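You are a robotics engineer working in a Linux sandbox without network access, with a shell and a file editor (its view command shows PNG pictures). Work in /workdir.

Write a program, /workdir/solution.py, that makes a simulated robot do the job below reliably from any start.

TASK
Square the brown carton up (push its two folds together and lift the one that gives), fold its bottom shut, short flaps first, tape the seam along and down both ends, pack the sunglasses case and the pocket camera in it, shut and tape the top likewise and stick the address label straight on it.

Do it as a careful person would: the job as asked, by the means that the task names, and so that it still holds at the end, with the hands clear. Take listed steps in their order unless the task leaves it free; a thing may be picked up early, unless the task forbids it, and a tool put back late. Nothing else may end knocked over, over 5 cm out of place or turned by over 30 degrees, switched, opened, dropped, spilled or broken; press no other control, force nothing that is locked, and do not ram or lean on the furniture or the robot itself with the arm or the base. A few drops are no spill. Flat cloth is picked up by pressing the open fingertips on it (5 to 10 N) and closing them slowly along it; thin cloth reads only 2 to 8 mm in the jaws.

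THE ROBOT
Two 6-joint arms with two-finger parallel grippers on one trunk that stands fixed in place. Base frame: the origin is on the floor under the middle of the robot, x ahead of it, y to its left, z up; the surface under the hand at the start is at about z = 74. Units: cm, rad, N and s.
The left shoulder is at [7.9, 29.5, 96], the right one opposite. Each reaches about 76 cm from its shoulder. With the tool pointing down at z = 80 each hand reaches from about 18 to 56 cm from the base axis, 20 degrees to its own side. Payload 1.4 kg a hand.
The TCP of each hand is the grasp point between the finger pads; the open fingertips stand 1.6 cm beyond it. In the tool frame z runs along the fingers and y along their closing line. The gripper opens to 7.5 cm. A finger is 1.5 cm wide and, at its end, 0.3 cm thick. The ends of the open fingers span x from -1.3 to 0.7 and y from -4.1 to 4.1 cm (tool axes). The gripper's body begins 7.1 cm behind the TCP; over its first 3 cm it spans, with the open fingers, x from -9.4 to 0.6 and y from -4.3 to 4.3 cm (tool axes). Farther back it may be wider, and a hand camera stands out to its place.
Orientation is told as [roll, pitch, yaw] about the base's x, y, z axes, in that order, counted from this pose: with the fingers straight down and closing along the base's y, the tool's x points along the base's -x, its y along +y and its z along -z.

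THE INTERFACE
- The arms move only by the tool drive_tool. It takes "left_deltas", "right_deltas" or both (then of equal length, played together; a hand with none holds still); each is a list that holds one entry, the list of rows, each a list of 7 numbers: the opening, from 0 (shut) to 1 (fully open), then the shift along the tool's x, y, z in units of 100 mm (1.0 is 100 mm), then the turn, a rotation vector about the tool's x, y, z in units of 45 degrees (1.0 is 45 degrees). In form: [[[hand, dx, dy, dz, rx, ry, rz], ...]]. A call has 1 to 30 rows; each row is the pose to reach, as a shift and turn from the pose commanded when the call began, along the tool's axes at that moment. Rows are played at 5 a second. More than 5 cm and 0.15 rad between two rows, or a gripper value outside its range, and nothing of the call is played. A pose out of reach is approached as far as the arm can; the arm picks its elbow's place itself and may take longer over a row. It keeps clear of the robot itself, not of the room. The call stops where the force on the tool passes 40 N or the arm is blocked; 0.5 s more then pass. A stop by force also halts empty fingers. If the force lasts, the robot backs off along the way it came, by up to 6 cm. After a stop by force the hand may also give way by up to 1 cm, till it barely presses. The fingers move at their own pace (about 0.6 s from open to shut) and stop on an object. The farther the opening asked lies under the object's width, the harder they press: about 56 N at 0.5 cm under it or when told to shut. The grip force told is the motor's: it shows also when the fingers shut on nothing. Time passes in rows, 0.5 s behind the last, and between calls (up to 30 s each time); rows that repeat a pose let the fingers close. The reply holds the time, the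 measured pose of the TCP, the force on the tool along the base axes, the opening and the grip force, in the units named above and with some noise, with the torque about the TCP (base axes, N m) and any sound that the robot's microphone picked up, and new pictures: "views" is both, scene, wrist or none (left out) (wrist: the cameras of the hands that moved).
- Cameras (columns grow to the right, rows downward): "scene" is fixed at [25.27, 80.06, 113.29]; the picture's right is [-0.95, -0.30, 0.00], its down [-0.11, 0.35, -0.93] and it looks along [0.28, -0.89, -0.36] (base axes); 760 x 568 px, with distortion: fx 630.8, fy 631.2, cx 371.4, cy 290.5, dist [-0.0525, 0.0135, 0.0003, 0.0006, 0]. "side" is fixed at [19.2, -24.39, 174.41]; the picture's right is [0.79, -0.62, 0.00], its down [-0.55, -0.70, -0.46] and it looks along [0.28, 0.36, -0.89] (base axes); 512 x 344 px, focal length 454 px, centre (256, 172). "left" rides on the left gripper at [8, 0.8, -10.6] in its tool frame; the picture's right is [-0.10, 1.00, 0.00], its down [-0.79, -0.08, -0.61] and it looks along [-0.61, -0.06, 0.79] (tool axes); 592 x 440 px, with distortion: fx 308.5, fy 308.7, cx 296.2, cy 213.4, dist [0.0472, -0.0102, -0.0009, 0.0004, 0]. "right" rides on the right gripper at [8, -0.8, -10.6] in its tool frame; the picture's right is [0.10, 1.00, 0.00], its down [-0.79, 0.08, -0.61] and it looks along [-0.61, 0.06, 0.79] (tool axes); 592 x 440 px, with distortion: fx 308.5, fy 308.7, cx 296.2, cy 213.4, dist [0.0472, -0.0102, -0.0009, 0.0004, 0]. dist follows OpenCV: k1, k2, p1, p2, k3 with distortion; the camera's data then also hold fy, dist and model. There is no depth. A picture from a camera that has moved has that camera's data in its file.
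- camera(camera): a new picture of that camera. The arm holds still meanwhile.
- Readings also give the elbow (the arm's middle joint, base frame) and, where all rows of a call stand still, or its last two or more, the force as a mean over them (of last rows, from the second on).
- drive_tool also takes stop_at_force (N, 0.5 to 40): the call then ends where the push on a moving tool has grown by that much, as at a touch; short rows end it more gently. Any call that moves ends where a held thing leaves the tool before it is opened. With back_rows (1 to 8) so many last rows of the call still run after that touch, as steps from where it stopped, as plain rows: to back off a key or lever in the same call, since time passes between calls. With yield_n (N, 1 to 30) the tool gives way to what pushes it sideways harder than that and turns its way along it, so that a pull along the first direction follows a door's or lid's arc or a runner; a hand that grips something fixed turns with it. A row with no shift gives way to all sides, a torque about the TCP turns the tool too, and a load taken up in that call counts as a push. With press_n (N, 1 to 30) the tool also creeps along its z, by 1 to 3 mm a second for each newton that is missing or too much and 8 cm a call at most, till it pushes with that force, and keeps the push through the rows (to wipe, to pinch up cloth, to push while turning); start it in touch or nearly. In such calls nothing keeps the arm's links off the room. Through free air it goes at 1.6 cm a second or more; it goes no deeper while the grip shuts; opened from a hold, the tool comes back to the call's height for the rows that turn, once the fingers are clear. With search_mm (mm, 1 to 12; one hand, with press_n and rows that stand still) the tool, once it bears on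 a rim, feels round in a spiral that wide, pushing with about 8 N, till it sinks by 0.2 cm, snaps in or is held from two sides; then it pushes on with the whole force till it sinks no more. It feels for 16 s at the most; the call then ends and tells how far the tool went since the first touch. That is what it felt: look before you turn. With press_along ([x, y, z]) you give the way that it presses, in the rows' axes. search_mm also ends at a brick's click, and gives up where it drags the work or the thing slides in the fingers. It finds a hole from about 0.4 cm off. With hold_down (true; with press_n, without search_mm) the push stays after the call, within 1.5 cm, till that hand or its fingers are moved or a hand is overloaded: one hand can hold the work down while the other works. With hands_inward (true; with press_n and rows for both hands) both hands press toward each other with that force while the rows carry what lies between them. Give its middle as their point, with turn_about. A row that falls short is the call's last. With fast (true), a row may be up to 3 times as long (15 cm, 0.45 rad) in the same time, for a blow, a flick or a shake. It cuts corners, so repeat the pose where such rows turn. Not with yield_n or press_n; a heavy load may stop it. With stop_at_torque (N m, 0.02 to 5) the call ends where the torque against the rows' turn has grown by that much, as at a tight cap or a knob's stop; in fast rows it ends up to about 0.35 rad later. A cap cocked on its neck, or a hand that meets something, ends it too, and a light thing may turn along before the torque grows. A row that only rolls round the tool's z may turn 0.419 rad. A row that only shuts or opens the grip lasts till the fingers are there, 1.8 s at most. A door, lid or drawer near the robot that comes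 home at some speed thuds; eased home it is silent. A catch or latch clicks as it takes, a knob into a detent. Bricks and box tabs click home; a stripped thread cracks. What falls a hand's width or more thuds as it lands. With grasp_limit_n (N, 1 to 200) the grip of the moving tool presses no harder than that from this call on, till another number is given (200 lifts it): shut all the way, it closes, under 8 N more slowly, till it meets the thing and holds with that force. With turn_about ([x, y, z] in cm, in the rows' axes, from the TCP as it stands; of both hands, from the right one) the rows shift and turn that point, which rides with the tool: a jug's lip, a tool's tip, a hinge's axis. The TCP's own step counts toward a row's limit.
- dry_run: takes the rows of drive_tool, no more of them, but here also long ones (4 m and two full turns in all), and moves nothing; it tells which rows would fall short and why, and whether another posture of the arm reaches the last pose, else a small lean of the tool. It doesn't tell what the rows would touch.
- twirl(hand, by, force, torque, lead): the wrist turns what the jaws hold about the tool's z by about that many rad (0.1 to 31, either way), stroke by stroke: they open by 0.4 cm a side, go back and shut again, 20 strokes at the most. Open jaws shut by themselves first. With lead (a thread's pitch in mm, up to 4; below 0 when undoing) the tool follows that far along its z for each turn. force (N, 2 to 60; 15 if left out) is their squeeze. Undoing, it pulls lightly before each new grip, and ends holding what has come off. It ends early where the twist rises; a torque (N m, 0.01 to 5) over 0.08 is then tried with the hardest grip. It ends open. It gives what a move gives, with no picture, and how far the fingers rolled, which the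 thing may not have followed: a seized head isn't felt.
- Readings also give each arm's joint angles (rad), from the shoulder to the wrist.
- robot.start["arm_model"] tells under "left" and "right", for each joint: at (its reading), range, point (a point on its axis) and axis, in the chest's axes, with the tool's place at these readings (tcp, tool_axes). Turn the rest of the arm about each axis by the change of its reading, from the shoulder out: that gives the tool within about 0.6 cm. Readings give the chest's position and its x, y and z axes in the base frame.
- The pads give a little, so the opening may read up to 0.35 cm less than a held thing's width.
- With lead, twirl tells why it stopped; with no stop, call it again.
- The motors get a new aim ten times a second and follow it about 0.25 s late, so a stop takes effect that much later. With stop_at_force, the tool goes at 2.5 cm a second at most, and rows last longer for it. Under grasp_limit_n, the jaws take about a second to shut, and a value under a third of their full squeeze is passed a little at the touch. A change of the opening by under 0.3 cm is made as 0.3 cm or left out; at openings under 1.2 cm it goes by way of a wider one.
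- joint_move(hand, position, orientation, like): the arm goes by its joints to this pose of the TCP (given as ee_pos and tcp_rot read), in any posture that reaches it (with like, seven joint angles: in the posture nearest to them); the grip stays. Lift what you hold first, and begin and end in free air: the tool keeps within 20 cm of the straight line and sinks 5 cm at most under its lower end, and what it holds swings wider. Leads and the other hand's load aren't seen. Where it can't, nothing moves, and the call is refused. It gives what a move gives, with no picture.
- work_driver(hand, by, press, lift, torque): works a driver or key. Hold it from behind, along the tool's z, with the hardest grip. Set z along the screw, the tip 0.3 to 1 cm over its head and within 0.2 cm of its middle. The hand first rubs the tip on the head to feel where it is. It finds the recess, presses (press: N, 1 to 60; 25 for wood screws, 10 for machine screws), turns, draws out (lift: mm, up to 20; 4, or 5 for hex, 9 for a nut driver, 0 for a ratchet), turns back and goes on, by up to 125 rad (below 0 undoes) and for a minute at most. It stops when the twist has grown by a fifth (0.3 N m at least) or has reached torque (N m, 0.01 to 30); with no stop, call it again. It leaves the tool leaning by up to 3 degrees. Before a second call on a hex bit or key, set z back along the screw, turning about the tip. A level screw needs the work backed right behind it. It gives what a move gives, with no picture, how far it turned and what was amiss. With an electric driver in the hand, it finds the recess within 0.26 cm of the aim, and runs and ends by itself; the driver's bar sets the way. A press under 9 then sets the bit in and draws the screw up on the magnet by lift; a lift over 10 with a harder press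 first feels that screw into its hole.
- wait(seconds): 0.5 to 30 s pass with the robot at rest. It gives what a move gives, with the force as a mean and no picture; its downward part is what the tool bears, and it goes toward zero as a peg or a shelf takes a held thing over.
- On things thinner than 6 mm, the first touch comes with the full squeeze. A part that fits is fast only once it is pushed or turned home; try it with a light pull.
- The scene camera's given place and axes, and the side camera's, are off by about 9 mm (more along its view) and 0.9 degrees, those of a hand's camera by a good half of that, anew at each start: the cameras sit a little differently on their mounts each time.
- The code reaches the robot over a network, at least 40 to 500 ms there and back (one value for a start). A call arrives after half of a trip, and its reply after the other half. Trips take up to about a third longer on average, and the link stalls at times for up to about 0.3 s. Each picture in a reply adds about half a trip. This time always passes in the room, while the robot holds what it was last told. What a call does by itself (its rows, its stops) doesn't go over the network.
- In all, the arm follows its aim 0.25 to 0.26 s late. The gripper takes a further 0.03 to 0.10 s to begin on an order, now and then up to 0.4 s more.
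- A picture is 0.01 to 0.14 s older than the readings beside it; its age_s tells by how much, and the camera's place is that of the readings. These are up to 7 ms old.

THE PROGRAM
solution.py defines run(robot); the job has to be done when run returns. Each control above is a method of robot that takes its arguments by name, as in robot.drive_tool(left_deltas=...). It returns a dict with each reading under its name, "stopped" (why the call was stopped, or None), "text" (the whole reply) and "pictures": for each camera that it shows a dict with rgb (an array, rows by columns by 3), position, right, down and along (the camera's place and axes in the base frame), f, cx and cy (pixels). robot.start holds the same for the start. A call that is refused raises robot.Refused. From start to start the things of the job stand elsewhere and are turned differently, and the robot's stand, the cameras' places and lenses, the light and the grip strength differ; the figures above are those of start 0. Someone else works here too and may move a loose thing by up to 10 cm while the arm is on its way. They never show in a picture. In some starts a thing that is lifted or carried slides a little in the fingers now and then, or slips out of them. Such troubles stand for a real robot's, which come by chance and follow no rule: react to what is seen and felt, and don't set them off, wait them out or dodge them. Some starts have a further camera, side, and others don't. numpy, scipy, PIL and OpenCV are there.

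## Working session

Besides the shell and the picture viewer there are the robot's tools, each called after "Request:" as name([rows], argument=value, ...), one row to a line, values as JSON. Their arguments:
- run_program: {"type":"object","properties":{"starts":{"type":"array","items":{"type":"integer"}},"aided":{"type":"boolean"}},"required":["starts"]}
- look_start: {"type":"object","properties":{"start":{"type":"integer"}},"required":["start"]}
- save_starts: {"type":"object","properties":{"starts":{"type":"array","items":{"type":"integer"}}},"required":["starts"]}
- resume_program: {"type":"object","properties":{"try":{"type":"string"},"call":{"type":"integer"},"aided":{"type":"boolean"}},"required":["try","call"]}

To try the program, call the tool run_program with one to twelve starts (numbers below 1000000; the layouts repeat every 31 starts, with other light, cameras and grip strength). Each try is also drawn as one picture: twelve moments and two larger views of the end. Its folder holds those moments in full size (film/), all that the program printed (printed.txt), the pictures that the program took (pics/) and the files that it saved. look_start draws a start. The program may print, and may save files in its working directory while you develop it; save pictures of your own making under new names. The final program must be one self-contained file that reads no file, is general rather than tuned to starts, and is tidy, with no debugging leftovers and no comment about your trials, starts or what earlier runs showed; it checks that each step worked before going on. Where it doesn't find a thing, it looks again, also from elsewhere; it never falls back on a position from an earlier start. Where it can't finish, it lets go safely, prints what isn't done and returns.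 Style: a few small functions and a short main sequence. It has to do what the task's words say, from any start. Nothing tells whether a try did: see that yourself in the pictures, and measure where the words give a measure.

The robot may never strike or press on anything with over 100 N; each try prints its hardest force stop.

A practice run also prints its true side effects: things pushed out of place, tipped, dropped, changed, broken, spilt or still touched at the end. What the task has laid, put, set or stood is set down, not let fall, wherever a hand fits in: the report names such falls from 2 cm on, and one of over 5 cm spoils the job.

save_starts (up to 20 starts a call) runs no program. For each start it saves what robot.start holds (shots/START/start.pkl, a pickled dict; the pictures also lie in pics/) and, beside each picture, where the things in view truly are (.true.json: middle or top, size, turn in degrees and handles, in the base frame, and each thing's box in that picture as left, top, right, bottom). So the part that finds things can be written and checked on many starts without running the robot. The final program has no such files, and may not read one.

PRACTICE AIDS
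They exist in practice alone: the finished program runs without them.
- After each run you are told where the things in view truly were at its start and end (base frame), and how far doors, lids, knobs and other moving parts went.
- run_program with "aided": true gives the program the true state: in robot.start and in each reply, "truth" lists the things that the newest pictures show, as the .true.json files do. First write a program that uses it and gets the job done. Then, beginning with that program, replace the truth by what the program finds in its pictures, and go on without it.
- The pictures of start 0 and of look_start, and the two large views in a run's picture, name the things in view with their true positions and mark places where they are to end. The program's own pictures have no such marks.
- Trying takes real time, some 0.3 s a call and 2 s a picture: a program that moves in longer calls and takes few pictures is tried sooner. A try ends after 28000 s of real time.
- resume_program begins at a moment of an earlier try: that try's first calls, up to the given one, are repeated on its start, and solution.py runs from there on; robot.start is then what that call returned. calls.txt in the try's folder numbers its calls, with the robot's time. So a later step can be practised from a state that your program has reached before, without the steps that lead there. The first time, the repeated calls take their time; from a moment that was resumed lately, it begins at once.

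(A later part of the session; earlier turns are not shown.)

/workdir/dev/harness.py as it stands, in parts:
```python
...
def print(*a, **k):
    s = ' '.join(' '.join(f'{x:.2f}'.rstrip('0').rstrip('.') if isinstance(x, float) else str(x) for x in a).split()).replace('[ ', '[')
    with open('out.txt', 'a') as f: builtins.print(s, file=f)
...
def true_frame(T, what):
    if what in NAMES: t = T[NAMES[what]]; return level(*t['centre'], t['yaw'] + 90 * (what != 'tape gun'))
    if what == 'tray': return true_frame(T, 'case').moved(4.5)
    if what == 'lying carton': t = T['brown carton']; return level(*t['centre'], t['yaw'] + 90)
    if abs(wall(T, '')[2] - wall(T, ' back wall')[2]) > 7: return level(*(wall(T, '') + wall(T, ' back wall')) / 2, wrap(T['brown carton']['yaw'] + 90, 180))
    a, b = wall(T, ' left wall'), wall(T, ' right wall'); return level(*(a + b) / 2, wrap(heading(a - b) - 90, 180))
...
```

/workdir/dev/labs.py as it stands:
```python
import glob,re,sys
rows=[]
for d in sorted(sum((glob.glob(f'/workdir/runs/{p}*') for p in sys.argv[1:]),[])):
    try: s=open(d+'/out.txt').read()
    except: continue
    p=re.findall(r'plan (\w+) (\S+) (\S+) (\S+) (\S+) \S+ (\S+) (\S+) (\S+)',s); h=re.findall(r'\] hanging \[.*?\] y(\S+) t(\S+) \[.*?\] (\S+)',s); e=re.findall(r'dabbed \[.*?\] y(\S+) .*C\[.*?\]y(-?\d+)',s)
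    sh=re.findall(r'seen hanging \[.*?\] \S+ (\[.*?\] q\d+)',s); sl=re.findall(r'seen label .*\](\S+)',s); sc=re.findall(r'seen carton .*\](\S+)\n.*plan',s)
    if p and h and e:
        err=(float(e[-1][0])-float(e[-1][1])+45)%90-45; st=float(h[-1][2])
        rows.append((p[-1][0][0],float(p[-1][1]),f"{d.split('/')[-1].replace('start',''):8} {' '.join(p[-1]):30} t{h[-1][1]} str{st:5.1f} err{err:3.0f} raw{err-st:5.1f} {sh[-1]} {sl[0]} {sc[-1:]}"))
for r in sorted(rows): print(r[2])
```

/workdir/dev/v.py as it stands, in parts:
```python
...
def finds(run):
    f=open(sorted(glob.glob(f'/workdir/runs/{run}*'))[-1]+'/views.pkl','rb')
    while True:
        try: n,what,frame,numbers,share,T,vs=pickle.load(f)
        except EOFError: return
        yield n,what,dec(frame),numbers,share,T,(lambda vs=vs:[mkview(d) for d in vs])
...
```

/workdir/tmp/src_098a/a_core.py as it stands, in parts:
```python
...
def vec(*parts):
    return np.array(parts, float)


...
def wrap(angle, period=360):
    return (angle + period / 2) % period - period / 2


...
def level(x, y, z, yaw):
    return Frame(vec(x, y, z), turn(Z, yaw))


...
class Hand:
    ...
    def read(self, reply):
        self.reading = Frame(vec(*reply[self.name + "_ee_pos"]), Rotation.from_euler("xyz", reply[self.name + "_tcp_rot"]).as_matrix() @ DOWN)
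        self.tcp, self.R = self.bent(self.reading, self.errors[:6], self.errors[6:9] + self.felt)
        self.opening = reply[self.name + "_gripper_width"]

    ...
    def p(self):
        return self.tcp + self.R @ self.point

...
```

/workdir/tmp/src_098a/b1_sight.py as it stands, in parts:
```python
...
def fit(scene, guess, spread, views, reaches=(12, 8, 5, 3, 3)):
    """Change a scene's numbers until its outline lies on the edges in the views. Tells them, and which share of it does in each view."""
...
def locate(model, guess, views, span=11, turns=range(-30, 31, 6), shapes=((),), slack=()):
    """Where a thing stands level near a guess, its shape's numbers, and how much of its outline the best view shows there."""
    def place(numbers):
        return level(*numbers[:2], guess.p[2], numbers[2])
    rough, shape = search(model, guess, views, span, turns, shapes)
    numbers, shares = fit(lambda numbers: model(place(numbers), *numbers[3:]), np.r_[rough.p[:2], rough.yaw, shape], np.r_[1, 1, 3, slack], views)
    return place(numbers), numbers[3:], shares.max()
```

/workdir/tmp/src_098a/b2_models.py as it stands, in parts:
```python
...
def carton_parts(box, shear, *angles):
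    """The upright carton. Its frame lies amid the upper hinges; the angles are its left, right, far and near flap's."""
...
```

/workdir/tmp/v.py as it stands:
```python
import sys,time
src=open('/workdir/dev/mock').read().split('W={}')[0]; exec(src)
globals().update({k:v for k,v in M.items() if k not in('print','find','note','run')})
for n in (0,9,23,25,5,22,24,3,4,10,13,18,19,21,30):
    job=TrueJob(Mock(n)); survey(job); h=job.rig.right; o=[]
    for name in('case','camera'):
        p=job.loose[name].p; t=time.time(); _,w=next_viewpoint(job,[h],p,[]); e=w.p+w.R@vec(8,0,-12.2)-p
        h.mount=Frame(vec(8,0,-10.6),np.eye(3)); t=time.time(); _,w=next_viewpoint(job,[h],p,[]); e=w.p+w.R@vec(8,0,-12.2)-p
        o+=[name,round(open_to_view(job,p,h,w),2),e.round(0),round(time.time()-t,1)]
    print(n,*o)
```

Request:
run_program(starts=[442,444,506,475,413], aided=true)

```text
start 442: the program ran to its end; ended at 1654 s after 1024 calls; force stops 0; side effects: none; picture: runs/108_start442/film.png
truly, at the start (base frame, cm): brown carton middle [53.0, 26.6, 74.2], turned -109.0 degrees; sunglasses case middle [49.9, -12.2, 77.1], turned -88.0 degrees; brown carton inside top [48.8, 28.0, 81.3], turned -109.0 degrees; pocket camera middle [41.6, -12.4, 76.9], turned -88.0 degrees; address label middle [61.7, -11.8, 82.7], turned -88.0 degrees; brown carton back bottom flap middle [40.3, 16.1, 75.1], turned to 0.0 degrees (shut 90.0, open 0.0); brown carton right bottom flap middle [39.8, 13.1, 74.4], turned to -0.0 degrees (shut 90.0, open 0.0); brown carton front bottom flap middle [44.8, 29.3, 74.2], turned to 0.0 degrees (shut 90.0, open 0.0); brown carton left bottom flap middle [46.2, 32.1, 74.8], turned to 0.0 degrees (shut 90.0, open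 0.0); brown carton back wall middle [48.5, 13.3, 75.1], turned to 178.0 degrees (shut 90.0, open 0.0); brown carton left wall middle [54.0, 29.4, 74.8], turned to 2.0 degrees (shut 90.0, open 0.0); brown carton back top flap middle [56.7, 10.5, 75.1], turned to 0.0 degrees (shut 90.0, open 0.0); brown carton right top flap middle [55.4, 7.8, 74.4], turned to -0.0 degrees (shut 90.0, open 0.0); brown carton front top flap middle [61.2, 23.8, 74.2], turned to 0.0 degrees (shut 90.0, open 0.0); brown carton left top flap middle [61.8, 26.8, 74.8], turned to 0.0 degrees (shut 90.0, open 0.0); blue tape gun middle [54.1, 47.2, 78.1], turned -1.0 degrees
truly, at the end (base frame, cm): brown carton middle [49.1, 6.4, 79.2], turned -138.0 degrees; sunglasses case middle [41.8, 14.6, 76.6], turned 46.0 degrees; brown carton inside top [44.3, 11.7, 74.8], turned -138.0 degrees; pocket camera middle [48.1, 10.9, 76.4], turned 36.0 degrees; address label middle [45.4, 10.3, 84.5], turned -48.0 degrees; brown carton back top flap middle [41.8, 14.4, 84.3], turned to 90.2 degrees (shut 90.0, open 0.0); brown carton right top flap middle [39.4, 7.3, 83.9], turned to 89.9 degrees (shut 90.0, open 0.0); brown carton back wall middle [39.5, 17.0, 79.2], turned to 90.3 degrees (shut 90.0, open 0.0); brown carton right wall middle [36.7, 4.9, 79.2], turned to 89.7 degrees (shut 90.0, open 0.0); brown carton front top flap middle [46.7, 9.1, 84.3], turned to 90.3 degrees (shut 90.0, open 0.0); brown carton left top flap middle [49.2, 16.2, 83.9], turned to 89.9 degrees (shut 90.0, open 0.0); brown carton back bottom flap middle [41.8, 14.4, 74.2], turned to 90.0 degrees (shut 90.0, open 0.0); brown carton left wall middle [51.8, 18.6, 79.2], turned to 89.7 degrees (shut 90.0, open 0.0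); brown carton left bottom flap middle [49.2, 16.2, 74.5], turned to 89.7 degrees (shut 90.0, open 0.0)
truly, parts that move: brown carton back bottom flap turns from 90 (shut) to 0 (open) degrees: 0 at the start, -14.1 to 90.3 on the way, 90 at the end; brown carton right bottom flap turns from 90 (shut) to 0 (open) degrees: -0 at the start, -0 to 147.4 on the way, 89.7 at the end; brown carton front bottom flap turns from 90 (shut) to 0 (open) degrees: 0 at the start, 0 to 90.4 on the way, 90 at the end; brown carton left bottom flap turns from 90 (shut) to 0 (open) degrees: 0 at the start, 0 to 147.4 on the way, 89.7 at the end; brown carton back wall turns from 90 (shut) to 0 (open) degrees: 178 at the start, 45 to 178 on the way, 90.3 at the end; brown carton left wall turns from 90 (shut) to 0 (open) degrees: 2 at the start, 2 to 135 on the way, 89.7 at the end; brown carton back top flap turns from 90 (shut) to 0 (open) degrees: 0 at the start, -3.6 to 90.3 on the way, 90.2 at the end; brown carton right top flap turns from 90 (shut) to 0 (open) degrees: -0 at the start, -0 to 138.3 on the way, 89.9 at the end

start 444: the program ran to its end; ended at 1817 s after 1003 calls; force stops 0; side effects: none; picture: runs/108_start444/film.png
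truly, at the start (base frame, cm): sunglasses case middle [56.9, -15.1, 77.1], turned -179.0 degrees; brown carton inside top [48.9, 24.0, 81.3], turned -79.0 degrees; pocket camera middle [56.8, -6.8, 76.9], turned -179.0 degrees; address label middle [57.1, -26.9, 82.7], turned -179.0 degrees; brown carton left bottom flap middle [44.6, 26.3, 74.8], turned to 0.0 degrees (shut 90.0, open 0.0); brown carton front bottom flap middle [44.8, 23.2, 74.2], turned to 0.0 degrees (shut 90.0, open 0.0); brown carton back bottom flap middle [47.4, 9.5, 75.1], turned to 0.0 degrees (shut 90.0, open 0.0); brown carton left wall middle [52.7, 27.8, 74.8], turned to 2.0 degrees (shut 90.0, open 0.0); brown carton right bottom flap middle [48.3, 6.6, 74.4], turned to -0.0 degrees (shut 90.0, open 0.0); brown carton back wall middle [55.8, 11.1, 75.1], turned to 178.0 degrees (shut 90.0, open 0.0); brown carton right wall middle [56.4, 8.1, 74.4], turned to 2.0 degrees (shut 90.0, open 0.0); brown carton left top flap middle [60.8, 29.3, 74.8], turned to 0.0 degrees (shut 90.0, open 0.0); brown carton front top flap middle [61.8, 26.4, 74.2], turned to 0.0 degrees (shut 90.0, open 0.0); blue tape gun middle [54.6, 46.2, 78.1], turned 0.0 degrees; label feeder middle [57.2, -29.5, 78.9], turned -179.0 degrees; tape gun board middle [55.2, 46.1, 74.6], turned -90.0 degrees
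truly, at the end (base frame, cm): brown carton middle [51.3, 2.6, 79.2], turned -137.0 degrees; sunglasses case middle [42.1, 9.3, 76.6], turned 43.0 degrees; brown carton inside top [46.4, 7.9, 74.8], turned -137.0 degrees; pocket camera middle [48.8, 5.6, 76.4], turned 44.0 degrees; address label middle [47.3, 5.8, 84.5], turned -52.0 degrees; brown carton back top flap middle [43.8, 10.4, 84.3], turned to 90.2 degrees (shut 90.0, open 0.0); brown carton right top flap middle [41.4, 3.4, 83.9], turned to 90.0 degrees (shut 90.0, open 0.0); brown carton back wall middle [41.3, 13.0, 79.2], turned to 90.8 degrees (shut 90.0, open 0.0); brown carton right wall middle [38.8, 0.9, 79.2], turned to 89.2 degrees (shut 90.0, open 0.0); brown carton front top flap middle [48.8, 5.3, 84.3], turned to 90.3 degrees (shut 90.0, open 0.0); brown carton left top flap middle [51.1, 12.3, 83.9], turned to 90.0 degrees (shut 90.0, open 0.0); brown carton back bottom flap middle [43.8, 10.4, 74.2], turned to 90.0 degrees (shut 90.0, open 0.0); brown carton left wall middle [53.7, 14.8, 79.2], turned to 89.2 degrees (shut 90.0, open 0.0); brown carton left bottom flap middle [51.1, 12.3, 74.5], turned to 89.7 degrees (shut 90.0, open 0.0); brown carton front bottom flap middle [48.8, 5.3, 74.2], turned to 90.0 degrees (shut 90.0, open 0.0)
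truly, parts that move: brown carton left bottom flap turns from 90 (shut) to 0 (open) degrees: 0 at the start, 0 to 147.1 on the way, 89.7 at the end; brown carton front bottom flap turns from 90 (shut) to 0 (open) degrees: 0 at the start, -0.2 to 90.3 on the way, 90 at the end; brown carton back bottom flap turns from 90 (shut) to 0 (open) degrees: 0 at the start, -13.2 to 90.3 on the way, 90 at the end; brown carton left wall turns from 90 (shut) to 0 (open) degrees: 2 at the start, 2 to 135 on the way, 89.2 at the end; brown carton right bottom flap turns from 90 (shut) to 0 (open) degrees: -0 at the start, -0 to 147.4 on the way, 89.7 at the end; brown carton back wall turns from 90 (shut) to 0 (open) degrees: 178 at the start, 45 to 178 on the way, 90.8 at the end; brown carton right wall turns from 90 (shut) to 0 (open) degrees: 2 at the start, 2 to 135 on the way, 89.2 at the end; brown carton left top flap turns from 90 (shut) to 0 (open) degrees: 0 at the start, 0 to 147.7 on the way, 90 at the end

start 506: the program ran to its end; ended at 1748 s after 1047 calls; force stops 0; side effects: none; picture: runs/108_start506/film.png
truly, at the start (base frame, cm): brown carton middle [53.3, 24.8, 74.2], turned -79.0 degrees; sunglasses case middle [56.9, -15.1, 77.1], turned -179.0 degrees; brown carton inside top [48.9, 24.0, 81.3], turned -79.0 degrees; pocket camera middle [56.8, -6.8, 76.9], turned -179.0 degrees; address label middle [57.1, -26.9, 82.7], turned -179.0 degrees; brown carton left bottom flap middle [44.6, 26.3, 74.8], turned to 0.0 degrees (shut 90.0, open 0.0); brown carton front bottom flap middle [44.8, 23.2, 74.2], turned to 0.0 degrees (shut 90.0, open 0.0); brown carton back bottom flap middle [47.4, 9.5, 75.1], turned to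 0.0 degrees (shut 90.0, open 0.0); brown carton left wall middle [52.7, 27.8, 74.8], turned to 2.0 degrees (shut 90.0, open 0.0); brown carton right bottom flap middle [48.3, 6.6, 74.4], turned to -0.0 degrees (shut 90.0, open 0.0); brown carton back wall middle [55.8, 11.1, 75.1], turned to 178.0 degrees (shut 90.0, open 0.0); brown carton right wall middle [56.4, 8.1, 74.4], turned to 2.0 degrees (shut 90.0, open 0.0); brown carton left top flap middle [60.8, 29.3, 74.8], turned to 0.0 degrees (shut 90.0, open 0.0); label feeder middle [57.2, -29.5, 78.9], turned -179.0 degrees; brown carton front top flap middle [61.8, 26.4, 74.2], turned to 0.0 degrees (shut 90.0, open 0.0); brown carton back top flap middle [64.3, 12.6, 75.1], turned to 0.0 degrees (shut 90.0, open 0.0)
truly, at the end (base frame, cm): brown carton middle [50.1, 4.1, 79.2], turned -133.0 degrees; sunglasses case middle [41.0, 10.7, 76.6], turned 49.0 degrees; brown carton inside top [44.8, 9.0, 74.8], turned -133.0 degrees; pocket camera middle [47.3, 6.5, 76.4], turned 42.0 degrees; address label middle [45.6, 7.9, 84.5], turned -44.0 degrees; brown carton back top flap middle [42.1, 11.4, 84.3], turned to 90.3 degrees (shut 90.0, open 0.0); brown carton right top flap middle [40.3, 4.1, 83.9], turned to 89.9 degrees (shut 90.0, open 0.0); brown carton back wall middle [39.5, 13.8, 79.2], turned to 90.4 degrees (shut 90.0, open 0.0); brown carton front top flap middle [47.5, 6.5, 84.3], turned to 90.3 degrees (shut 90.0, open 0.0); brown carton right wall middle [37.9, 1.5, 79.2], turned to 89.6 degrees (shut 90.0, open 0.0); brown carton left top flap middle [49.3, 13.8, 83.9], turned to 89.9 degrees (shut 90.0, open 0.0); brown carton back bottom flap middle [42.1, 11.4, 74.2], turned to 90.0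 degrees (shut 90.0, open 0.0); brown carton left wall middle [51.7, 16.5, 79.2], turned to 89.6 degrees (shut 90.0, open 0.0); brown carton left bottom flap middle [49.3, 13.8, 74.5], turned to 89.7 degrees (shut 90.0, open 0.0); brown carton front bottom flap middle [47.5, 6.5, 74.2], turned to 90.0 degrees (shut 90.0, open 0.0)
truly, parts that move: brown carton left bottom flap turns from 90 (shut) to 0 (open) degrees: 0 at the start, 0 to 146.6 on the way, 89.7 at the end; brown carton front bottom flap turns from 90 (shut) to 0 (open) degrees: 0 at the start, -0.3 to 90.4 on the way, 90 at the end; brown carton back bottom flap turns from 90 (shut) to 0 (open) degrees: 0 at the start, -14.6 to 90.3 on the way, 90 at the end; brown carton left wall turns from 90 (shut) to 0 (open) degrees: 2 at the start, 2 to 135 on the way, 89.6 at the end; brown carton right bottom flap turns from 90 (shut) to 0 (open) degrees: -0 at the start, -0 to 148.3 on the way, 89.8 at the end; brown carton back wall turns from 90 (shut) to 0 (open) degrees: 178 at the start, 45 to 178 on the way, 90.4 at the end; brown carton right wall turns from 90 (shut) to 0 (open) degrees: 2 at the start, 2 to 135 on the way, 89.6 at the end; brown carton left top flap turns from 90 (shut) to 0 (open) degrees: 0 at the start, 0 to 138.3 on the way, 89.9 at the end

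start 475: the program ran to its end; ended at 2033 s after 1116 calls; force stops 0; side effects: none; picture: runs/108_start475/film.png
truly, at the start (base frame, cm): brown carton middle [53.3, 24.8, 74.2], turned -79.0 degrees; sunglasses case middle [56.9, -15.1, 77.1], turned -179.0 degrees; brown carton inside top [48.9, 24.0, 81.3], turned -79.0 degrees; pocket camera middle [56.8, -6.8, 76.9], turned -179.0 degrees; address label middle [57.1, -26.9, 82.7], turned -179.0 degrees; brown carton left bottom flap middle [44.6, 26.3, 74.8], turned to 0.0 degrees (shut 90.0, open 0.0); brown carton front bottom flap middle [44.8, 23.2, 74.2], turned to 0.0 degrees (shut 90.0, open 0.0); brown carton back bottom flap middle [47.4, 9.5, 75.1], turned to 0.0 degrees (shut 90.0, open 0.0); label feeder middle [57.2, -29.5, 78.9], turned -179.0 degrees; brown carton right bottom flap middle [48.3, 6.6, 74.4], turned to -0.0 degrees (shut 90.0, open 0.0); brown carton left wall middle [52.7, 27.8, 74.8], turned to 2.0 degrees (shut 90.0, open 0.0); brown carton back wall middle [55.8, 11.1, 75.1], turned to 178.0 degrees (shut 90.0, open 0.0); brown carton right wall middle [56.4, 8.1, 74.4], turned to 2.0 degrees (shut 90.0, open 0.0); lost property board middle [57.0, -19.6, 74.6], turned -179.0 degrees; brown carton left top flap middle [60.8, 29.3, 74.8], turned to 0.0 degrees (shut 90.0, open 0.0)
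truly, at the end (base frame, cm): brown carton middle [51.7, 2.3, 79.2], turned -136.0 degrees; sunglasses case middle [43.5, 9.6, 76.6], turned 42.0 degrees; pocket camera middle [49.6, 5.5, 76.4], turned 43.0 degrees; address label middle [48.0, 5.8, 84.5], turned -46.0 degrees; brown carton back top flap middle [44.1, 10.0, 84.3], turned to 90.2 degrees (shut 90.0, open 0.0); brown carton right top flap middle [41.9, 2.8, 83.9], turned to 90.0 degrees (shut 90.0, open 0.0); brown carton back wall middle [41.6, 12.6, 79.2], turned to 90.4 degrees (shut 90.0, open 0.0); brown carton right wall middle [39.4, 0.3, 79.2], turned to 89.6 degrees (shut 90.0, open 0.0); brown carton front top flap middle [49.2, 4.9, 84.3], turned to 90.3 degrees (shut 90.0, open 0.0); brown carton left top flap middle [51.4, 12.0, 83.9], turned to 90.0 degrees (shut 90.0, open 0.0); brown carton back bottom flap middle [44.1, 10.0, 74.2], turned to 90.0 degrees (shut 90.0, open 0.0); brown carton left wall middle [54.0, 14.5, 79.2], turned to 89.6 degrees (shut 90.0, open 0.0); brown carton left bottom flap middle [51.4, 12.0, 74.5], turned to 89.7 degrees (shut 90.0, open 0.0); brown carton front bottom flap middle [49.2, 4.9, 74.2], turned to 90.0 degrees (shut 90.0, open 0.0)
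truly, parts that move: brown carton left bottom flap turns from 90 (shut) to 0 (open) degrees: 0 at the start, 0 to 147.5 on the way, 89.7 at the end; brown carton front bottom flap turns from 90 (shut) to 0 (open) degrees: 0 at the start, -0.5 to 90.3 on the way, 90 at the end; brown carton back bottom flap turns from 90 (shut) to 0 (open) degrees: 0 at the start, -12.9 to 90.3 on the way, 90 at the end; brown carton right bottom flap turns from 90 (shut) to 0 (open) degrees: -0 at the start, -0 to 148.5 on the way, 89.8 at the end; brown carton left wall turns from 90 (shut) to 0 (open) degrees: 2 at the start, 2 to 135 on the way, 89.6 at the end; brown carton back wall turns from 90 (shut) to 0 (open) degrees: 178 at the start, 45 to 178 on the way, 90.4 at the end; brown carton right wall turns from 90 (shut) to 0 (open) degrees: 2 at the start, 2 to 135 on the way, 89.6 at the end; brown carton left top flap turns from 90 (shut) to 0 (open) degrees: 0 at the start, 0 to 138.3 on the way, 90 at the end

start 413: the program ran to its end; ended at 1900 s after 1020 calls; force stops 0; side effects: none; picture: runs/108_start413/film.png
truly, at the start (base frame, cm): brown carton middle [53.3, 24.8, 74.2], turned -79.0 degrees; sunglasses case middle [56.9, -15.1, 77.1], turned -179.0 degrees; brown carton inside top [48.9, 24.0, 81.3], turned -79.0 degrees; pocket camera middle [56.8, -6.8, 76.9], turned -179.0 degrees; address label middle [57.1, -26.9, 82.7], turned -179.0 degrees; brown carton left bottom flap middle [44.6, 26.3, 74.8], turned to 0.0 degrees (shut 90.0, open 0.0); brown carton front bottom flap middle [44.8, 23.2, 74.2], turned to 0.0 degrees (shut 90.0, open 0.0); brown carton back bottom flap middle [47.4, 9.5, 75.1], turned to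 0.0 degrees (shut 90.0, open 0.0); label feeder middle [57.2, -29.5, 78.9], turned -179.0 degrees; brown carton right bottom flap middle [48.3, 6.6, 74.4], turned to -0.0 degrees (shut 90.0, open 0.0); brown carton left wall middle [52.7, 27.8, 74.8], turned to 2.0 degrees (shut 90.0, open 0.0); brown carton back wall middle [55.8, 11.1, 75.1], turned to 178.0 degrees (shut 90.0, open 0.0); brown carton right wall middle [56.4, 8.1, 74.4], turned to 2.0 degrees (shut 90.0, open 0.0); lost property board middle [57.0, -19.6, 74.6], turned -179.0 degrees; brown carton left top flap middle [60.8, 29.3, 74.8], turned to 0.0 degrees (shut 90.0, open 0.0)
truly, at the end (base frame, cm): brown carton middle [49.7, 3.6, 79.2], turned -131.0 degrees; sunglasses case middle [41.0, 10.2, 76.6], turned 46.0 degrees; brown carton inside top [44.3, 8.3, 74.8], turned -131.0 degrees; pocket camera middle [47.4, 6.3, 76.4], turned 48.0 degrees; address label middle [45.6, 6.7, 84.5], turned -43.0 degrees; brown carton back top flap middle [41.5, 10.7, 84.3], turned to 90.2 degrees (shut 90.0, open 0.0); brown carton right top flap middle [39.9, 3.3, 83.9], turned to 90.0 degrees (shut 90.0, open 0.0); brown carton back wall middle [38.8, 13.0, 79.2], turned to 90.3 degrees (shut 90.0, open 0.0); brown carton left top flap middle [48.6, 13.3, 83.9], turned to 90.0 degrees (shut 90.0, open 0.0); brown carton front top flap middle [47.0, 6.0, 84.3], turned to 90.3 degrees (shut 90.0, open 0.0); brown carton right wall middle [37.6, 0.6, 79.2], turned to 89.7 degrees (shut 90.0, open 0.0); brown carton back bottom flap middle [41.5, 10.7, 74.2], turned to 90.0 degrees (shut 90.0, open 0.0); brown carton left wall middle [50.9, 16.0, 79.2], turned to 89.7 degrees (shut 90.0, open 0.0);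 brown carton left bottom flap middle [48.6, 13.3, 74.5], turned to 89.7 degrees (shut 90.0, open 0.0); brown carton front bottom flap middle [47.0, 6.0, 74.2], turned to 90.0 degrees (shut 90.0, open 0.0)
truly, parts that move: brown carton left bottom flap turns from 90 (shut) to 0 (open) degrees: 0 at the start, 0 to 147.4 on the way, 89.7 at the end; brown carton front bottom flap turns from 90 (shut) to 0 (open) degrees: 0 at the start, -0.5 to 90.3 on the way, 90 at the end; brown carton back bottom flap turns from 90 (shut) to 0 (open) degrees: 0 at the start, -13.6 to 90.3 on the way, 90 at the end; brown carton right bottom flap turns from 90 (shut) to 0 (open) degrees: -0 at the start, -0 to 148.7 on the way, 89.8 at the end; brown carton left wall turns from 90 (shut) to 0 (open) degrees: 2 at the start, 2 to 135 on the way, 89.7 at the end; brown carton back wall turns from 90 (shut) to 0 (open) degrees: 178 at the start, 45 to 178 on the way, 90.3 at the end; brown carton right wall turns from 90 (shut) to 0 (open) degrees: 2 at the start, 2 to 135 on the way, 89.7 at the end; brown carton left top flap turns from 90 (shut) to 0 (open) degrees: 0 at the start, 0 to 138.3 on the way, 90 at the end
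```

```bash
cd /workdir; cp tmp/solution_106.py solution.py; python3 dev/labs.py 108 | cut -c1-130; for d in runs/108_*; do echo $d; cat $d/printed.txt | tail -5 | cut -c1-200; done
```

```text
108_442  right 0 -90 15 0 25 0 2        t38 str  0.7 err  0 raw -0.7 [0. 0. -0. -1. -0. -1. 16.] q77 1 ['1']
108_475  right 15 90 25 0 25 0 2        t39 str -0.5 err  0 raw  0.5 [0. -0. 0. -2. 0. -1. 15.] q64 -0 ['0']
108_413  right 30 90 15 8 25 0 2        t40 str -1.8 err -2 raw -0.2 [0. 0. 0. -2. 1. -0. 16.] q84 0 ['-1']
108_444  right 30 90 15 8 25 0 2        t40 str -0.2 err -5 raw -4.8 [0. 0. 0. -1. 1. -2. 16.] q77 1 ['-4']
108_506  right 30 90 15 8 25 0 2        t40 str -1.4 err -1 raw  0.4 [0. -0. -0. -0. 2. -0. 16.] q91 -0 ['0']
runs/108_start413
runs/108_start442
runs/108_start444
runs/108_start475
runs/108_start506
```

```bash
cd /workdir; for s in 442 444 506 475 413; do echo == $s; grep -n "TROUBLE\|^[a-z_]*: \|STOP" runs/108_start$s/out.txt | cut -c1-140; done; sed -n '/== pack_case/,/== pack_camera/p' runs/108_start442/out.txt | grep "seen carton\|spot" | cut -c1-100; for s in 444 506 475 413; do echo == $s; grep "seen carton\|seen label\|seen seam\|plan" runs/108_start$s/out.txt | tail -9 | cut -c1-110; done; grep -n "def find" -A32 src/b3_job.py | sed -n 1,60p; grep -n "def locate" -A40 src/b1_sight.py; grep -n "CARTON_SLACK =" src/*.py; grep -n "def carton_parts" -A28 src/b2_models.py
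```

```text
== 442
189:pack_case: the fingers did not get round the case
190:[508] TROUBLE R[52.4 -13.4 78.7]e[-1.2 -0.1 -2.2] C[46.8,15.9,79.2]y-66t90 bbf=90 fbf=90 ftf=1 lbf=90 lw=88 rbf=90
191:[513] STOP None ['right hand out of reach, approached as far as the arm can: row 4 (row 4: joint 4 at its end (1 is at the shoulder); sh
== 444
== 506
== 475
214:pack_case: the fingers did not get round the case
215:[586] TROUBLE R[52.2 -15.8 78.3]e[-0.5 -0.3 -2.2] C[48.5,13.7,79.2]y-54t90 bbf=90 fbf=90 ftf=1 lbf=90 lw=87 rbf=90
== 413
42:[137] STOP None ["right hand out of reach, approached as far as the arm can: row 1 (row 1: the arm can't take that pose from this posture
195:[514] STOP stopped in row 5 (right hand): the held thing left the tool; the commanded pose is now the measured one []
196:pack_case: stopped in row 5 (right hand): the held thing left the tool; the commanded pose is now the measured one
197:[516] TROUBLE R[53.1 -16.2 84.1]e[-0.1 -0.1 -0.2] C[48.3,13.3,79.2]y-55t90 bbf=90 fbf=90 lbf=90 ltf=1 lw=87 rbf=90
[565] spot [-2. 4. 0.] 25 1.81 C[46.5,16.2,79.2]y-69t90 bbf=90 fbf=90 ftf=1 lbf=90 lw=88 rbf=90
[568] seen carton [41. 13.8] 22 [1. 3. 3. 5. -0.] q79 err[0.3 -0.1]1
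[581] seen carton [41.9 13.2] 6 [1. -1. 2. 8. -4.] q85 err[0.5 -0. ]-1
[581] spot [-2. 4. 0.] 25 1.81 C[47.8,13.9,79.2]y-84t90 bbf=90 btf=-1 fbf=90 ftf=1 lbf=90 lw=88 rbf=
[594] seen carton [41.8 13.4] 24 [2. 6. 2. 6. -3.] q77 err[0.4 0.2]1
[604] seen carton [41.7 13.5] 24 [3. 7. 1. 6. -3.] q76 err[0.3 0.3]1
== 444
[902] seen seam [45.1 6.6] -48 [2. 88. 88. 90. 90.] q67 err[-0.3 -0.4]-1
[928] seen carton [45.8 7. ] -51 [6. 91. 92. 97. 89.] q73 err[0.5 -0. ]-4
[931] seen label [55.7 -28. ] -88 q61 err[-0.4 -0.2]1
[934] seen label [55.8 -27.9] -89 q68 err[-0.3 -0.2]0
[938] seen carton [45.7 6.9] -51 [5. 90. 92. 94. 90.] q77 err[0.4 -0.1]-4
[938] plan right 30 90 15 8 1.3 25 0 2 C[51.3,2.6,79.2]y-137t90 bbf=90 btf=90 fbf=90 ftf=90 lbf=90 ltf=90 lw=8
[996] seen carton [45.7 7. ] -51 [6. 92. 94. 97. 88.] q57 err[0.4 0. ]-4
[999] seen carton [45.5 7. ] -48 [5. 97. 94. 94. 87.] q72 err[0.2 0. ]-1
[1003] seen label [46.6 4.9] 38 q87 err[0.3 -0. ]-0
== 506
[947] seen carton [43.9 8.3] -44 [6. 95. 92. 96. 88.] q72 err[0.5 0. ]-1
[950] seen seam [43.6 7.8] -43 [0. 88. 88. 90. 90.] q76 err[0.2 -0.4]0
[976] seen carton [43.9 8.4] -43 [-1. 95. 90. 92. 92.] q62 err[0.5 0.2]0
[979] seen carton [43.9 8.3] -43 [6. 90. 92. 95. 87.] q70 err[0.5 0.1]-0
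[983] seen label [55.7 -27.9] -89 q69 err[0. -0.3]-0
[987] seen carton [43.9 8.4] -43 [-2. 98. 90. 93. 93.] q62 err[0.5 0.2]0
[987] plan right 30 90 15 8 1.43 25 0 2 C[50.2,4.1,79.2]y-133t90 bbf=90 btf=90 fbf=90 ftf=90 lbf=90 ltf=90 lw=
[1044] seen carton [43.9 8.3] -44 [5. 90. 93. 91. 88.] q65 err[0.5 0. ]-2
[1047] seen label [44.7 7.3] 46 q87 err[0.5 0.1]0
== 475
[1014] seen seam [45.8 6.4] -46 [0. 88. 88. 90. 90.] q72 err[0.3 -0.3]-0
[1040] seen carton [46. 6.9] -47 [2. 87. 84. 92. 90.] q59 err[0.5 0.2]-1
[1043] seen carton [46. 6.7] -46 [5. 90. 92. 94. 86.] q64 err[0.5 0. ]-1
[1047] seen label [56.7 -32.1] -83 q66 err[0.3 -0.3]-0
[1051] seen carton [46. 6.8] -45 [-1. 84. 84. 91. 92.] q63 err[0.5 0.1]0
[1051] plan right 15 90 25 0 1.21 25 0 2 C[51.8,2.4,79.2]y-136t90 bbf=90 btf=90 fbf=90 ftf=90 lbf=90 ltf=90 lw
[1109] seen carton [46. 6.6] -47 [6. 98. 94. 95. 87.] q62 err[0.6 0. ]-1
[1112] seen carton [45.9 6.6] -47 [4. 89. 90. 98. 87.] q67 err[0.5 -0. ]-1
[1116] seen label [47.1 5. ] 43 q71 err[0.4 0. ]-1
== 413
[870] seen seam [43.7 7.4] -41 [0. 88. 88. 90. 90.] q85 err[-0.1 0.2]-0
[923] seen carton [43.5 7.7] -41 [6. 89. 92. 95. 87.] q77 err[-0.3 0.5]-1
[926] seen seam [43.6 7.5] -40 [-3. 88. 88. 89. 89.] q83 err[-0.2 0.3]0
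[952] seen carton [43.5 7.7] -42 [5. 88. 92. 95. 87.] q75 err[-0.3 0.5]-1
[955] seen label [56.1 -28.1] -89 q73 err[-0.4 -0.1]0
[959] seen carton [43.5 7.7] -42 [5. 88. 93. 95. 88.] q75 err[-0.3 0.5]-1
[959] plan right 30 90 15 8 1.43 25 0 2 C[49.8,3.6,79.2]y-131t90 bbf=90 btf=90 fbf=90 ftf=90 lbf=90 ltf=90 lw=
[1017] seen carton [43.4 7.9] -41 [7. 101. 94. 96. 87.] q80 err[-0.3 0.6]-0
[1020] seen label [44.6 6.1] 47 q63 err[-0.5 0.5]0
155:    def find(self, what, model, guess, hands, enough=0.62, **options):
156-        """Look for a thing from one place after another, till it is plain or two looks agree. Two hands look first from where they rest."""
157-        views, aim = [], guess
158-        for _ in range(7):
159-            views += view_from(self, *next_viewpoint(self, hands, aim.p, views)) if views or len(hands) == 1 else take_views(self.rig, hands)
160-            frame, shape, share = locate(model, guess, views[-3:], **options)
161-            self.seen(what, frame, shape, share, views[-3:], model)
162-            if share > enough or share > 0.45 and aim is not guess and frame.near(aim, 0.7, 4):
163-                self.rig.travel({hand: rest_way(hand) for hand in self.rig.hands})
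164-                return frame, shape, views[-3:]
165-            aim = frame if share > 0.35 else guess
166-        raise Trouble(f"the {what} was not found")
167-
168:    def find_lying(self, angles, foot=FLAP):
169-        """Where the carton lies, and how far it is open: about one of the angles."""
170-        if self.carton_seen_at != self.rig.moves:
171-            self.carton, (self.opened,), _ = self.find("lying carton", functools.partial(tube_parts, foot=foot), level(*self.carton.p[:2], TABLE, self.carton.yaw),
172-                                                       self.rig.hands, shapes=[(angle,) for angle in angles], slack=(3,))
173-            self.carton_seen_at = self.rig.moves
174-        return self.carton
175-
176:    def find_upright(self):
177-        """Where the carton stands. A flap that plainly stands otherwise than expected is noted."""
178-        if self.carton_seen_at != self.rig.moves:
179-            self.carton, shape, views = self.find("carton", carton_parts, self.carton, self.rig.hands, shapes=[(0, *self.flaps)], slack=CARTON_SLACK)
180-            self.carton_seen_at = self.rig.moves
181-            for k, others in enumerate([] if self.is_shut() else [(0, 28, 86)] * 2 + [(0, 52)] * 2):
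182-                angles = (shape[k + 1], *others)
183-                scores = [sum(view.agreement(carton_parts(self.carton, *shape[:k + 1], angle, *shape[k + 2:]), ZERO[None])[0] for view in views) for angle in angles]
184-                if max(scores) > scores[0] + 7:
185-                    self.flaps[k] = angles[np.argmax(scores)]
186-                    self.note("FLAP", k, vec(*scores))
187-        return self.carton
188-
189:    def find_gun(self):
190-        self.gun = self.find("tape gun", gun_parts, self.gun, [self.rig.left], 0.75)[0]
191-        return self.gun
192-
193-    def over_tray(self, place):
194-        return (abs(self.tray.local(place.p)) < TRAY)[:2].all()
195-
196-    def resting_at(self, name, place):
197-        """An item at a place, on the tray or beside it."""
198-        floor = TRAY_TOP if self.over_tray(place) else TABLE
199-        return level(*place.p[:2], floor + SIZES[name][2] / 2, place.yaw)
200-
201:    def find_loose(self, name):
202-        found, _, views = self.find(name, MODELS[name], self.loose[name], [self.rig.right], span=13, turns=range(-48, 49, 6))
203-        self.loose[name] = locate(MODELS[name], self.resting_at(name, found), views, 1, (0,))[0]
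204-        return self.loose[name]
205-
206:    def find_label_on_feeder(self):
207-        self.feeder, _, views = self.find("label", feeder_parts, self.feeder, [self.rig.right], span=13, turns=range(-48, 49, 6))
208-        white, in_sight = sum(view.share("white", np.linspace(self.feeder.at(-2, y), self.feeder.at(5, y), 20)) for view in views for y in (-3, 0, 3))
209-        expect(white > in_sight / 4, "the label is not on its feeder")
210-        return self.feeder
211-
212-    def last_look(self, hand, what, frame):
213-        """Where the hand that is about to take a thing sees it, unless it has been moved."""
214-        views = [hand.look()]
168:def locate(model, guess, views, span=11, turns=range(-30, 31, 6), shapes=((),), slack=()):
169-    """Where a thing stands level near a guess, its shape's numbers, and how much of its outline the best view shows there."""
170-    def place(numbers):
171-        return level(*numbers[:2], guess.p[2], numbers[2])
172-    rough, shape = search(model, guess, views, span, turns, shapes)
173-    numbers, shares = fit(lambda numbers: model(place(numbers), *numbers[3:]), np.r_[rough.p[:2], rough.yaw, shape], np.r_[1, 1, 3, slack], views)
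174-    return place(numbers), numbers[3:], shares.max()
src/b0_things.py:7:CARTON_SLACK = (4, 6, 6, 6, 6)    # degrees that its walls and flaps may stand otherwise than expected
31:def carton_parts(box, shear, *angles):
32-    """The upright carton. Its frame lies amid the upper hinges; the angles are its left, right, far and near flap's."""
33-    across = turn(Z, shear)
34-    slant = np.column_stack([across[:, 0], Y, Z])
35-    parts = [block("card", Frame(box.p, box.R @ slant), (-CARTON[0], CARTON[0]), (-CARTON[1], CARTON[1]), (max(TABLE - box.p[2], BOARD - HIGH - FLAP), -BOARD / 2))]
36-    sides = [(across @ turn(Z, 90 * end), end * LONG / 2 * Y - BOARD * Z, SHORT) for end in (1, -1)]
37-    sides += [(turn(Z, 90 - 90 * end), end * SHORT / 2 * across[:, 0], LONG) for end in (1, -1)]
38-    for (outward, hinge, width), angle in zip(sides, angles):
39-        flap = box.child(Frame(hinge, outward @ turn(Y, -angle)))
40-        parts.append(block("card", flap, (0, BOARD), (BOARD - width / 2, width / 2 - BOARD), (0, FLAP)))
41-    return parts
42-
43-
44-def gun_parts(gun):
45-    """The tape gun's handle and hub."""
46-    return [rounded("blue", gun.moved(-8.32, -1.69), vec(13.15, 2.14, 3.34), 0.38), disc("blue", gun.moved(*ROLL), 3.56, (2.5,))]
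47-
48-
49-def tape_parts(gun):
50-    """The tape on the gun, from its roll to the roller."""
51-    return [Part("tape", corners_of([disc("tape", gun.moved(*middle), radius, (-2.4, 2.4)) for middle, radius in ((ROLL, 5.4), (ROLLER, ROLLER_RADIUS))]))]
52-
53-
54-def case_parts(case):
55-    return [rounded("red", case, SIZES["case"], 0.6)]
56-
57-
58-def camera_parts(camera):
59-    """The pocket camera's body, lens ring and flash."""
```

```bash
cd /workdir; grep -n "views.pkl" dev/harness.py | cut -c1-420; grep -ln "views.pkl" dev/*.py | head; grep -n "class View" -A22 src/b1_sight.py; grep -n "^def fit" -A36 src/b1_sight.py; grep -n "def is_shut" -A3 src/b3_job.py; cat dev/v.py | head -20; nproc
```

```text
77:        with open('views.pkl', 'ab') as f: pickle.dump((s.rig.n, what, enc(frame), numbers, share, dict(s.rig.T), [dict(jpg=cv2.imencode('.png', v.rgb)[1], camera=enc(v.camera), focal=v.focal, centre=v.centre, grey=v.hand.grey) for v in views]), f)
dev/harness.py
dev/v.py
50:class View:
51-    """A picture from a hand's camera, free of distortion and of colour cast, with the place it was taken from."""
52-
53-    def __init__(self, hand, picture):
54-        self.hand, self.reading = hand, camera_frame(picture).child(hand.mount.inverse())
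55-        self.camera, self.maps = hand.camera(self.reading, hand.errors), {}
56-        self.focal, self.centre = vec(picture["f"], picture.get("fy", picture["f"])), vec(picture["cx"], picture["cy"])
57-        lens = np.column_stack([np.diag(self.focal), self.centre]).tolist() + [[0, 0, 1]]
58-        self.rgb = cv2.undistort(np.asarray(picture["rgb"], np.uint8), np.array(lens), vec(*picture.get("dist", [0] * 5)))
59-        levels = np.log(cv2.GaussianBlur(self.rgb.astype(np.float32), (0, 0), 0.7) + 3)
60-        shade, light = levels[..., ::2] - levels[..., 1:2], levels[..., 1]
61-        if hand.grey is None:
62-            pale = (light > np.percentile(light, 60)) & (np.abs(shade).max(2) < 0.25)
63-            hand.grey = np.median(shade[pale], 0), np.median(light[pale])
64-        self.shade, self.light = shade - hand.grey[0], light - hand.grey[1]
65-        fingers = cv2.fillPoly(np.zeros(light.shape, np.uint8), [FINGERS], 1) & (self.light < -0.6)
66-        self.clear = cv2.erode(np.float32(self.rgb.any(2) & ~fingers.astype(bool)), np.ones((5, 5)))
67-
68-    def likeness(self, colour):
69-        if colour not in self.maps:
70-            a, b, width, darkest, lightest = map(np.float32, COLOURS[colour])
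71-            share = ((self.shade - a) @ (b - a) / ((b - a) @ (b - a))).clip(0, 1)
72-            off = np.linalg.norm(self.shade - a - share[..., None] * (b - a), axis=2)
144:def fit(scene, guess, spread, views, reaches=(12, 8, 5, 3, 3)):
145-    """Change a scene's numbers until its outline lies on the edges in the views. Tells them, and which share of it does in each view."""
146-    numbers = guess
147-    for reach in reaches:
148-        edges = [view.edges(scene(numbers), reach) for view in views]
149-
150-        def misses(trial):
151-            corners = corners_of(scene(trial))
152-            return np.concatenate([found.misses(view, corners) for found, view in zip(edges, views)])
153-        numbers = solve(misses, numbers, guess, spread, reach / 4)
154-    corners = corners_of(scene(numbers))
155-    return numbers, vec(*(found.agreeing(view, corners) for found, view in zip(edges, views)))
156-
157-
158-def search(model, guess, views, span, turns, shapes=((),)):
159-    """The frame within a span of the guess, turned by one of the turns, and the shape with which a model agrees best with the views."""
160-    shifts = np.array(list(itertools.product(np.arange(-span, span + 0.1), np.arange(-span, span + 0.1), [0])))
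161-    options = list(itertools.product(map(guess.turned, turns), shapes))
162-    scores = np.array([sum(view.agreement(model(frame, *shape), shifts) for view in views) for frame, shape in options])
163-    option, shift = np.unravel_index(scores.argmax(), scores.shape)
164-    frame, shape = options[option]
165-    return Frame(frame.p + shifts[shift], frame.R), shape
166-
167-
168-def locate(model, guess, views, span=11, turns=range(-30, 31, 6), shapes=((),), slack=()):
169-    """Where a thing stands level near a guess, its shape's numbers, and how much of its outline the best view shows there."""
170-    def place(numbers):
171-        return level(*numbers[:2], guess.p[2], numbers[2])
172-    rough, shape = search(model, guess, views, span, turns, shapes)
173-    numbers, shares = fit(lambda numbers: model(place(numbers), *numbers[3:]), np.r_[rough.p[:2], rough.yaw, shape], np.r_[1, 1, 3, slack], views)
174-    return place(numbers), numbers[3:], shares.max()
119:    def is_shut(self):
120-        return self.flaps[2:].min() > 80
121-
122-    def carton_space(self):
import sys,glob,pickle,cv2,numpy as np
sys.path.insert(0,'/workdir/dev')
G={}; exec(compile(''.join(open(f).read() for f in sorted(glob.glob('/workdir/src/*.py')))+open('/workdir/dev/harness.py').read(),'src','exec'),G); G.pop('print'); globals().update(G)
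def finds(run):
    f=open(sorted(glob.glob(f'/workdir/runs/{run}*'))[-1]+'/views.pkl','rb')
    while True:
        try: n,what,frame,numbers,share,T,vs=pickle.load(f)
        except EOFError: return
        yield n,what,dec(frame),numbers,share,T,(lambda vs=vs:[mkview(d) for d in vs])
def mkview(d):
    cam=dec(d['camera']); I=Frame(ZERO,np.eye(3))
    hand=type('H',(),dict(mount=I,errors=None,grey=d['grey'],camera=staticmethod(lambda r,e:r)))
    return View(hand,dict(position=cam.p,right=cam.R[:,0],down=cam.R[:,1],along=cam.R[:,2],f=d['focal'][0],fy=d['focal'][1],cx=d['centre'][0],cy=d['centre'][1],rgb=cv2.imdecode(d['jpg'],1)))
2
```

View /workdir/runs/108_start444/seen_938.jpg

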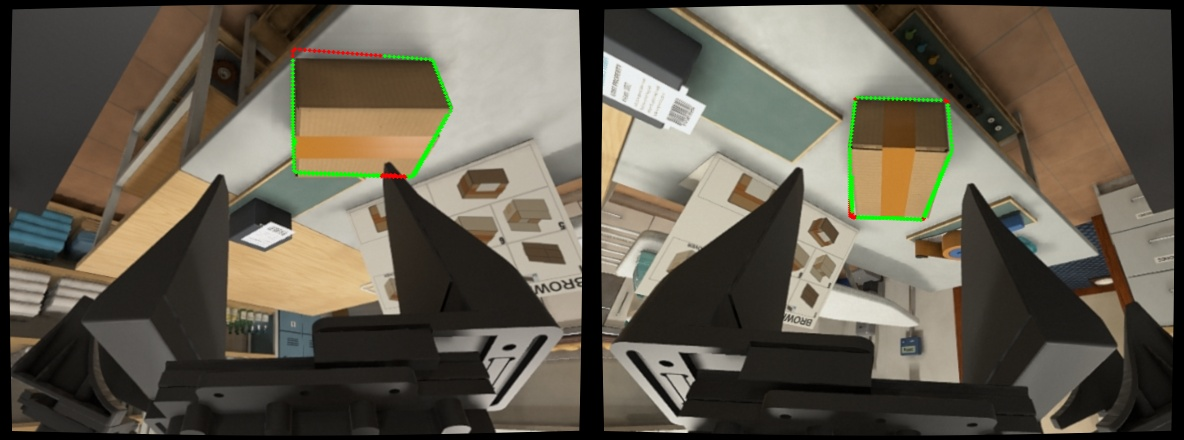

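```bash
cd /workdir; cat > dev/z2.py <<'E'
from v import *
import re
rows=[]
for d in sorted(sum((glob.glob(f'/workdir/runs/{p}_*') for p in ('078','086','089','091','108')),[])):
    s=open(d+'/out.txt').read()
    m=re.findall(r'\[(\d+)\] plan',s)
    if not m: continue
    n0=int(m[-1]); L=[x for x in finds(d.split('/')[-1]) if x[0]<=n0]
    c=[x for x in L if x[1]=='carton'][-1]; se=[x for x in L if x[1]=='seam'][-1]
    t=true_frame(c[5],'carton'); views=c[6]()
    out=[wrap(c[2].yaw-t.yaw,180), wrap(se[2].yaw-true_frame(se[5],'carton').yaw,180)]
    f,sh,q=locate(carton_parts,c[2],views,1,(-3,0,3),[(0,90,90,90,90)],(0.3,)*5); out.append(wrap(f.yaw-t.yaw,180))
    box=c[2]
    def scene(k): return carton_parts(level(*k),0,90,90,90,90)
    k,qq=fit(scene,np.r_[box.p,box.yaw],vec(1,1,1,3),views); out.append(wrap(k[3]-t.yaw,180))
    ys=[fit(scene,np.r_[box.p,box.yaw],vec(1,1,1,3),[v])[0][3] for v in views[-2:]]
    out+= [wrap(y-t.yaw,180) for y in ys]
    rows.append(out); print(d[-12:],np.round(out,1),round(k[2]-box.p[2],1),np.round(qq*100))
R=np.array(rows); print('mean',R.mean(0),'rms',np.sqrt((R**2).mean(0)),'max',abs(R).max(0))
E
cd dev; OMP_NUM_THREADS=1 timeout 550 python3 z2.py
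```

```text
078_start100 [ 0.4 -0.4  1.  -0.1  0.1  0. ] -0.5 [64. 76.]
078_start101 [0.6 1.2 0.5 0.7 0.7 1. ] -0.5 [72. 82.]
078_start102 [3.  1.1 1.8 0.7 1.1 0.9] -0.7 [61. 79.]
078_start105 [ 0.1 -0.6 -0.  -0.2 -1.  -0.1] -0.1 [72. 69.]
078_start111 [1.  0.8 1.4 0.3 0.6 0.6] -0.5 [67. 75.]
/078_start93 [3.7 0.1 3.7 1.3 0.3 1.2] -0.8 [84. 59. 85.]
/078_start94 [1.1 0.2 1.3 0.5 0.7 0.5] -0.5 [78. 74.]
/078_start95 [ 0.7 -0.4  1.2  0.2  0.2  0.2] -0.6 [76. 75.]
/078_start96 [-0.1  0.4  3.   0.8  1.   1.2] -0.7 [82. 77.]
/078_start97 [ 1.   0.5  1.1 -0.3  1.3  0.5] -0.4 [66. 64.]
/078_start99 [ 0.8  0.4  1.4  0.3 -0.1 -0. ] -0.5 [66. 74.]
086_start115 [ 1.1 -0.3  1.4 -0.4  0.3 -0.1] -0.5 [63. 70.]
086_start116 [1.3 0.4 0.3 0.  0.5 0.5] -0.4 [83. 62.]
086_start117 [ 0.4 -0.5  0.6  0.2  0.3  0.2] -0.2 [57. 59. 74.]
086_start118 [1.2 0.3 0.5 0.3 0.1 0.3] -0.5 [67. 74.]
086_start124 [2.2 0.4 2.3 2.6 0.7 2. ] -0.1 [70. 72.]
086_start125 [0.7 0.7 0.9 0.3 0.8 0.7] -0.1 [59. 38. 62.]
086_start127 [1.1 0.9 1.8 0.7 0.6 0.4] -0.6 [46. 78. 83.]
086_start128 [0.7 0.7 1.7 0.3 0.7 1. ] -0.3 [79. 62.]
086_start129 [ 1.3  0.9  1.2  0.2 -0.6  0.3] -0.3 [66. 75.]
086_start132 [1.4 2.3 1.  0.7 1.2 1. ] -0.7 [75. 55.]
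086_start133 [1.4 1.2 1.3 0.6 0.4 0.5] -0.5 [62. 72.]
086_start135 [ 0.   0.1 -0.  -0.7 -0.3 -0. ] -0.3 [64. 60.]
089_start136 [ 0.7 -0.4 -0.8 -1.  -1.  -0.3] -0.3 [69. 73.]
089_start137 [-0.5 -0.2 -0.5  0.2 -0.   0.1] -0.5 [47. 69.]
089_start138 [-0.6 -0.2 -0.5 -0.5  0.  -0.1] 0.0 [45. 64. 72.]
089_start139 [1.  0.2 1.3 0.1 0.1 0.2] -0.6 [68. 74.]
089_start140 [ 0.9 -0.6  0.9  0.   0.1 -0.2] -0.5 [58. 74.]
089_start141 [0.8 0.6 0.4 0.1 0.3 0.3] -0.4 [66. 75.]
089_start142 [1.3 0.7 0.8 0.4 0.6 0.8] -0.2 [59. 55.]
089_start143 [-0.7  0.6 -1.   0.4  0.4  0.5] -0.6 [84. 74.]
089_start144 [0.1 0.3 1.2 0.1 0.3 0.2] -0.5 [58. 75.]
089_start145 [ 0.3  0.2  1.  -0.2 -0.3  0. ] -0.6 [83. 75.]
089_start146 [1.7 0.5 1.3 0.6 0.7 1. ] -0.5 [76. 67. 74.]
091_start149 [ 1.1 -0.2  0.9  0.1 -0.1 -0.1] -0.5 [60. 74.]
091_start150 [-0.6  0.3 -2.2 -0.4 -0.1 -0. ] -0.4 [65. 69.]
091_start155 [1.3 0.6 0.4 0.9 0.2 0.5] -0.6 [79. 47. 74.]
091_start180 [ 0.9  0.3  1.7 -0.2 -0.5 -0.2] -0.6 [61. 74.]
091_start181 [0.2 1.4 0.5 0.4 0.6 0.7] -0.4 [75. 62.]
091_start186 [ 0.2  0.   0.3  0.4 -0.2  0.4] -0.6 [70. 42. 87.]
108_start413 [-1.   0.3 -1.4 -1.7 -0.6  0.3] -0.2 [55. 71.]
108_start442 [ 0.7  1.   0.1 -0.4  0.9  1.2] -0.4 [71. 59. 80.]
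108_start444 [-3.9 -1.   0.2 -0.1 -0.2 -0.1] -0.8 [51. 86.]
108_start475 [ 0.5 -0.2  0.5  0.  -0.1 -0. ] -0.5 [44. 81.]
108_start506 [ 0.5  0.3 -0.3 -0.4 -0.3  0.4] -0.3 [45. 74.]
mean [0.7 0.3 0.8 0.2 0.2 0.4] rms [1.3 0.7 1.3 0.7 0.6 0.6] max [3.9 2.3 3.7 2.6 1.3 2. ]
```

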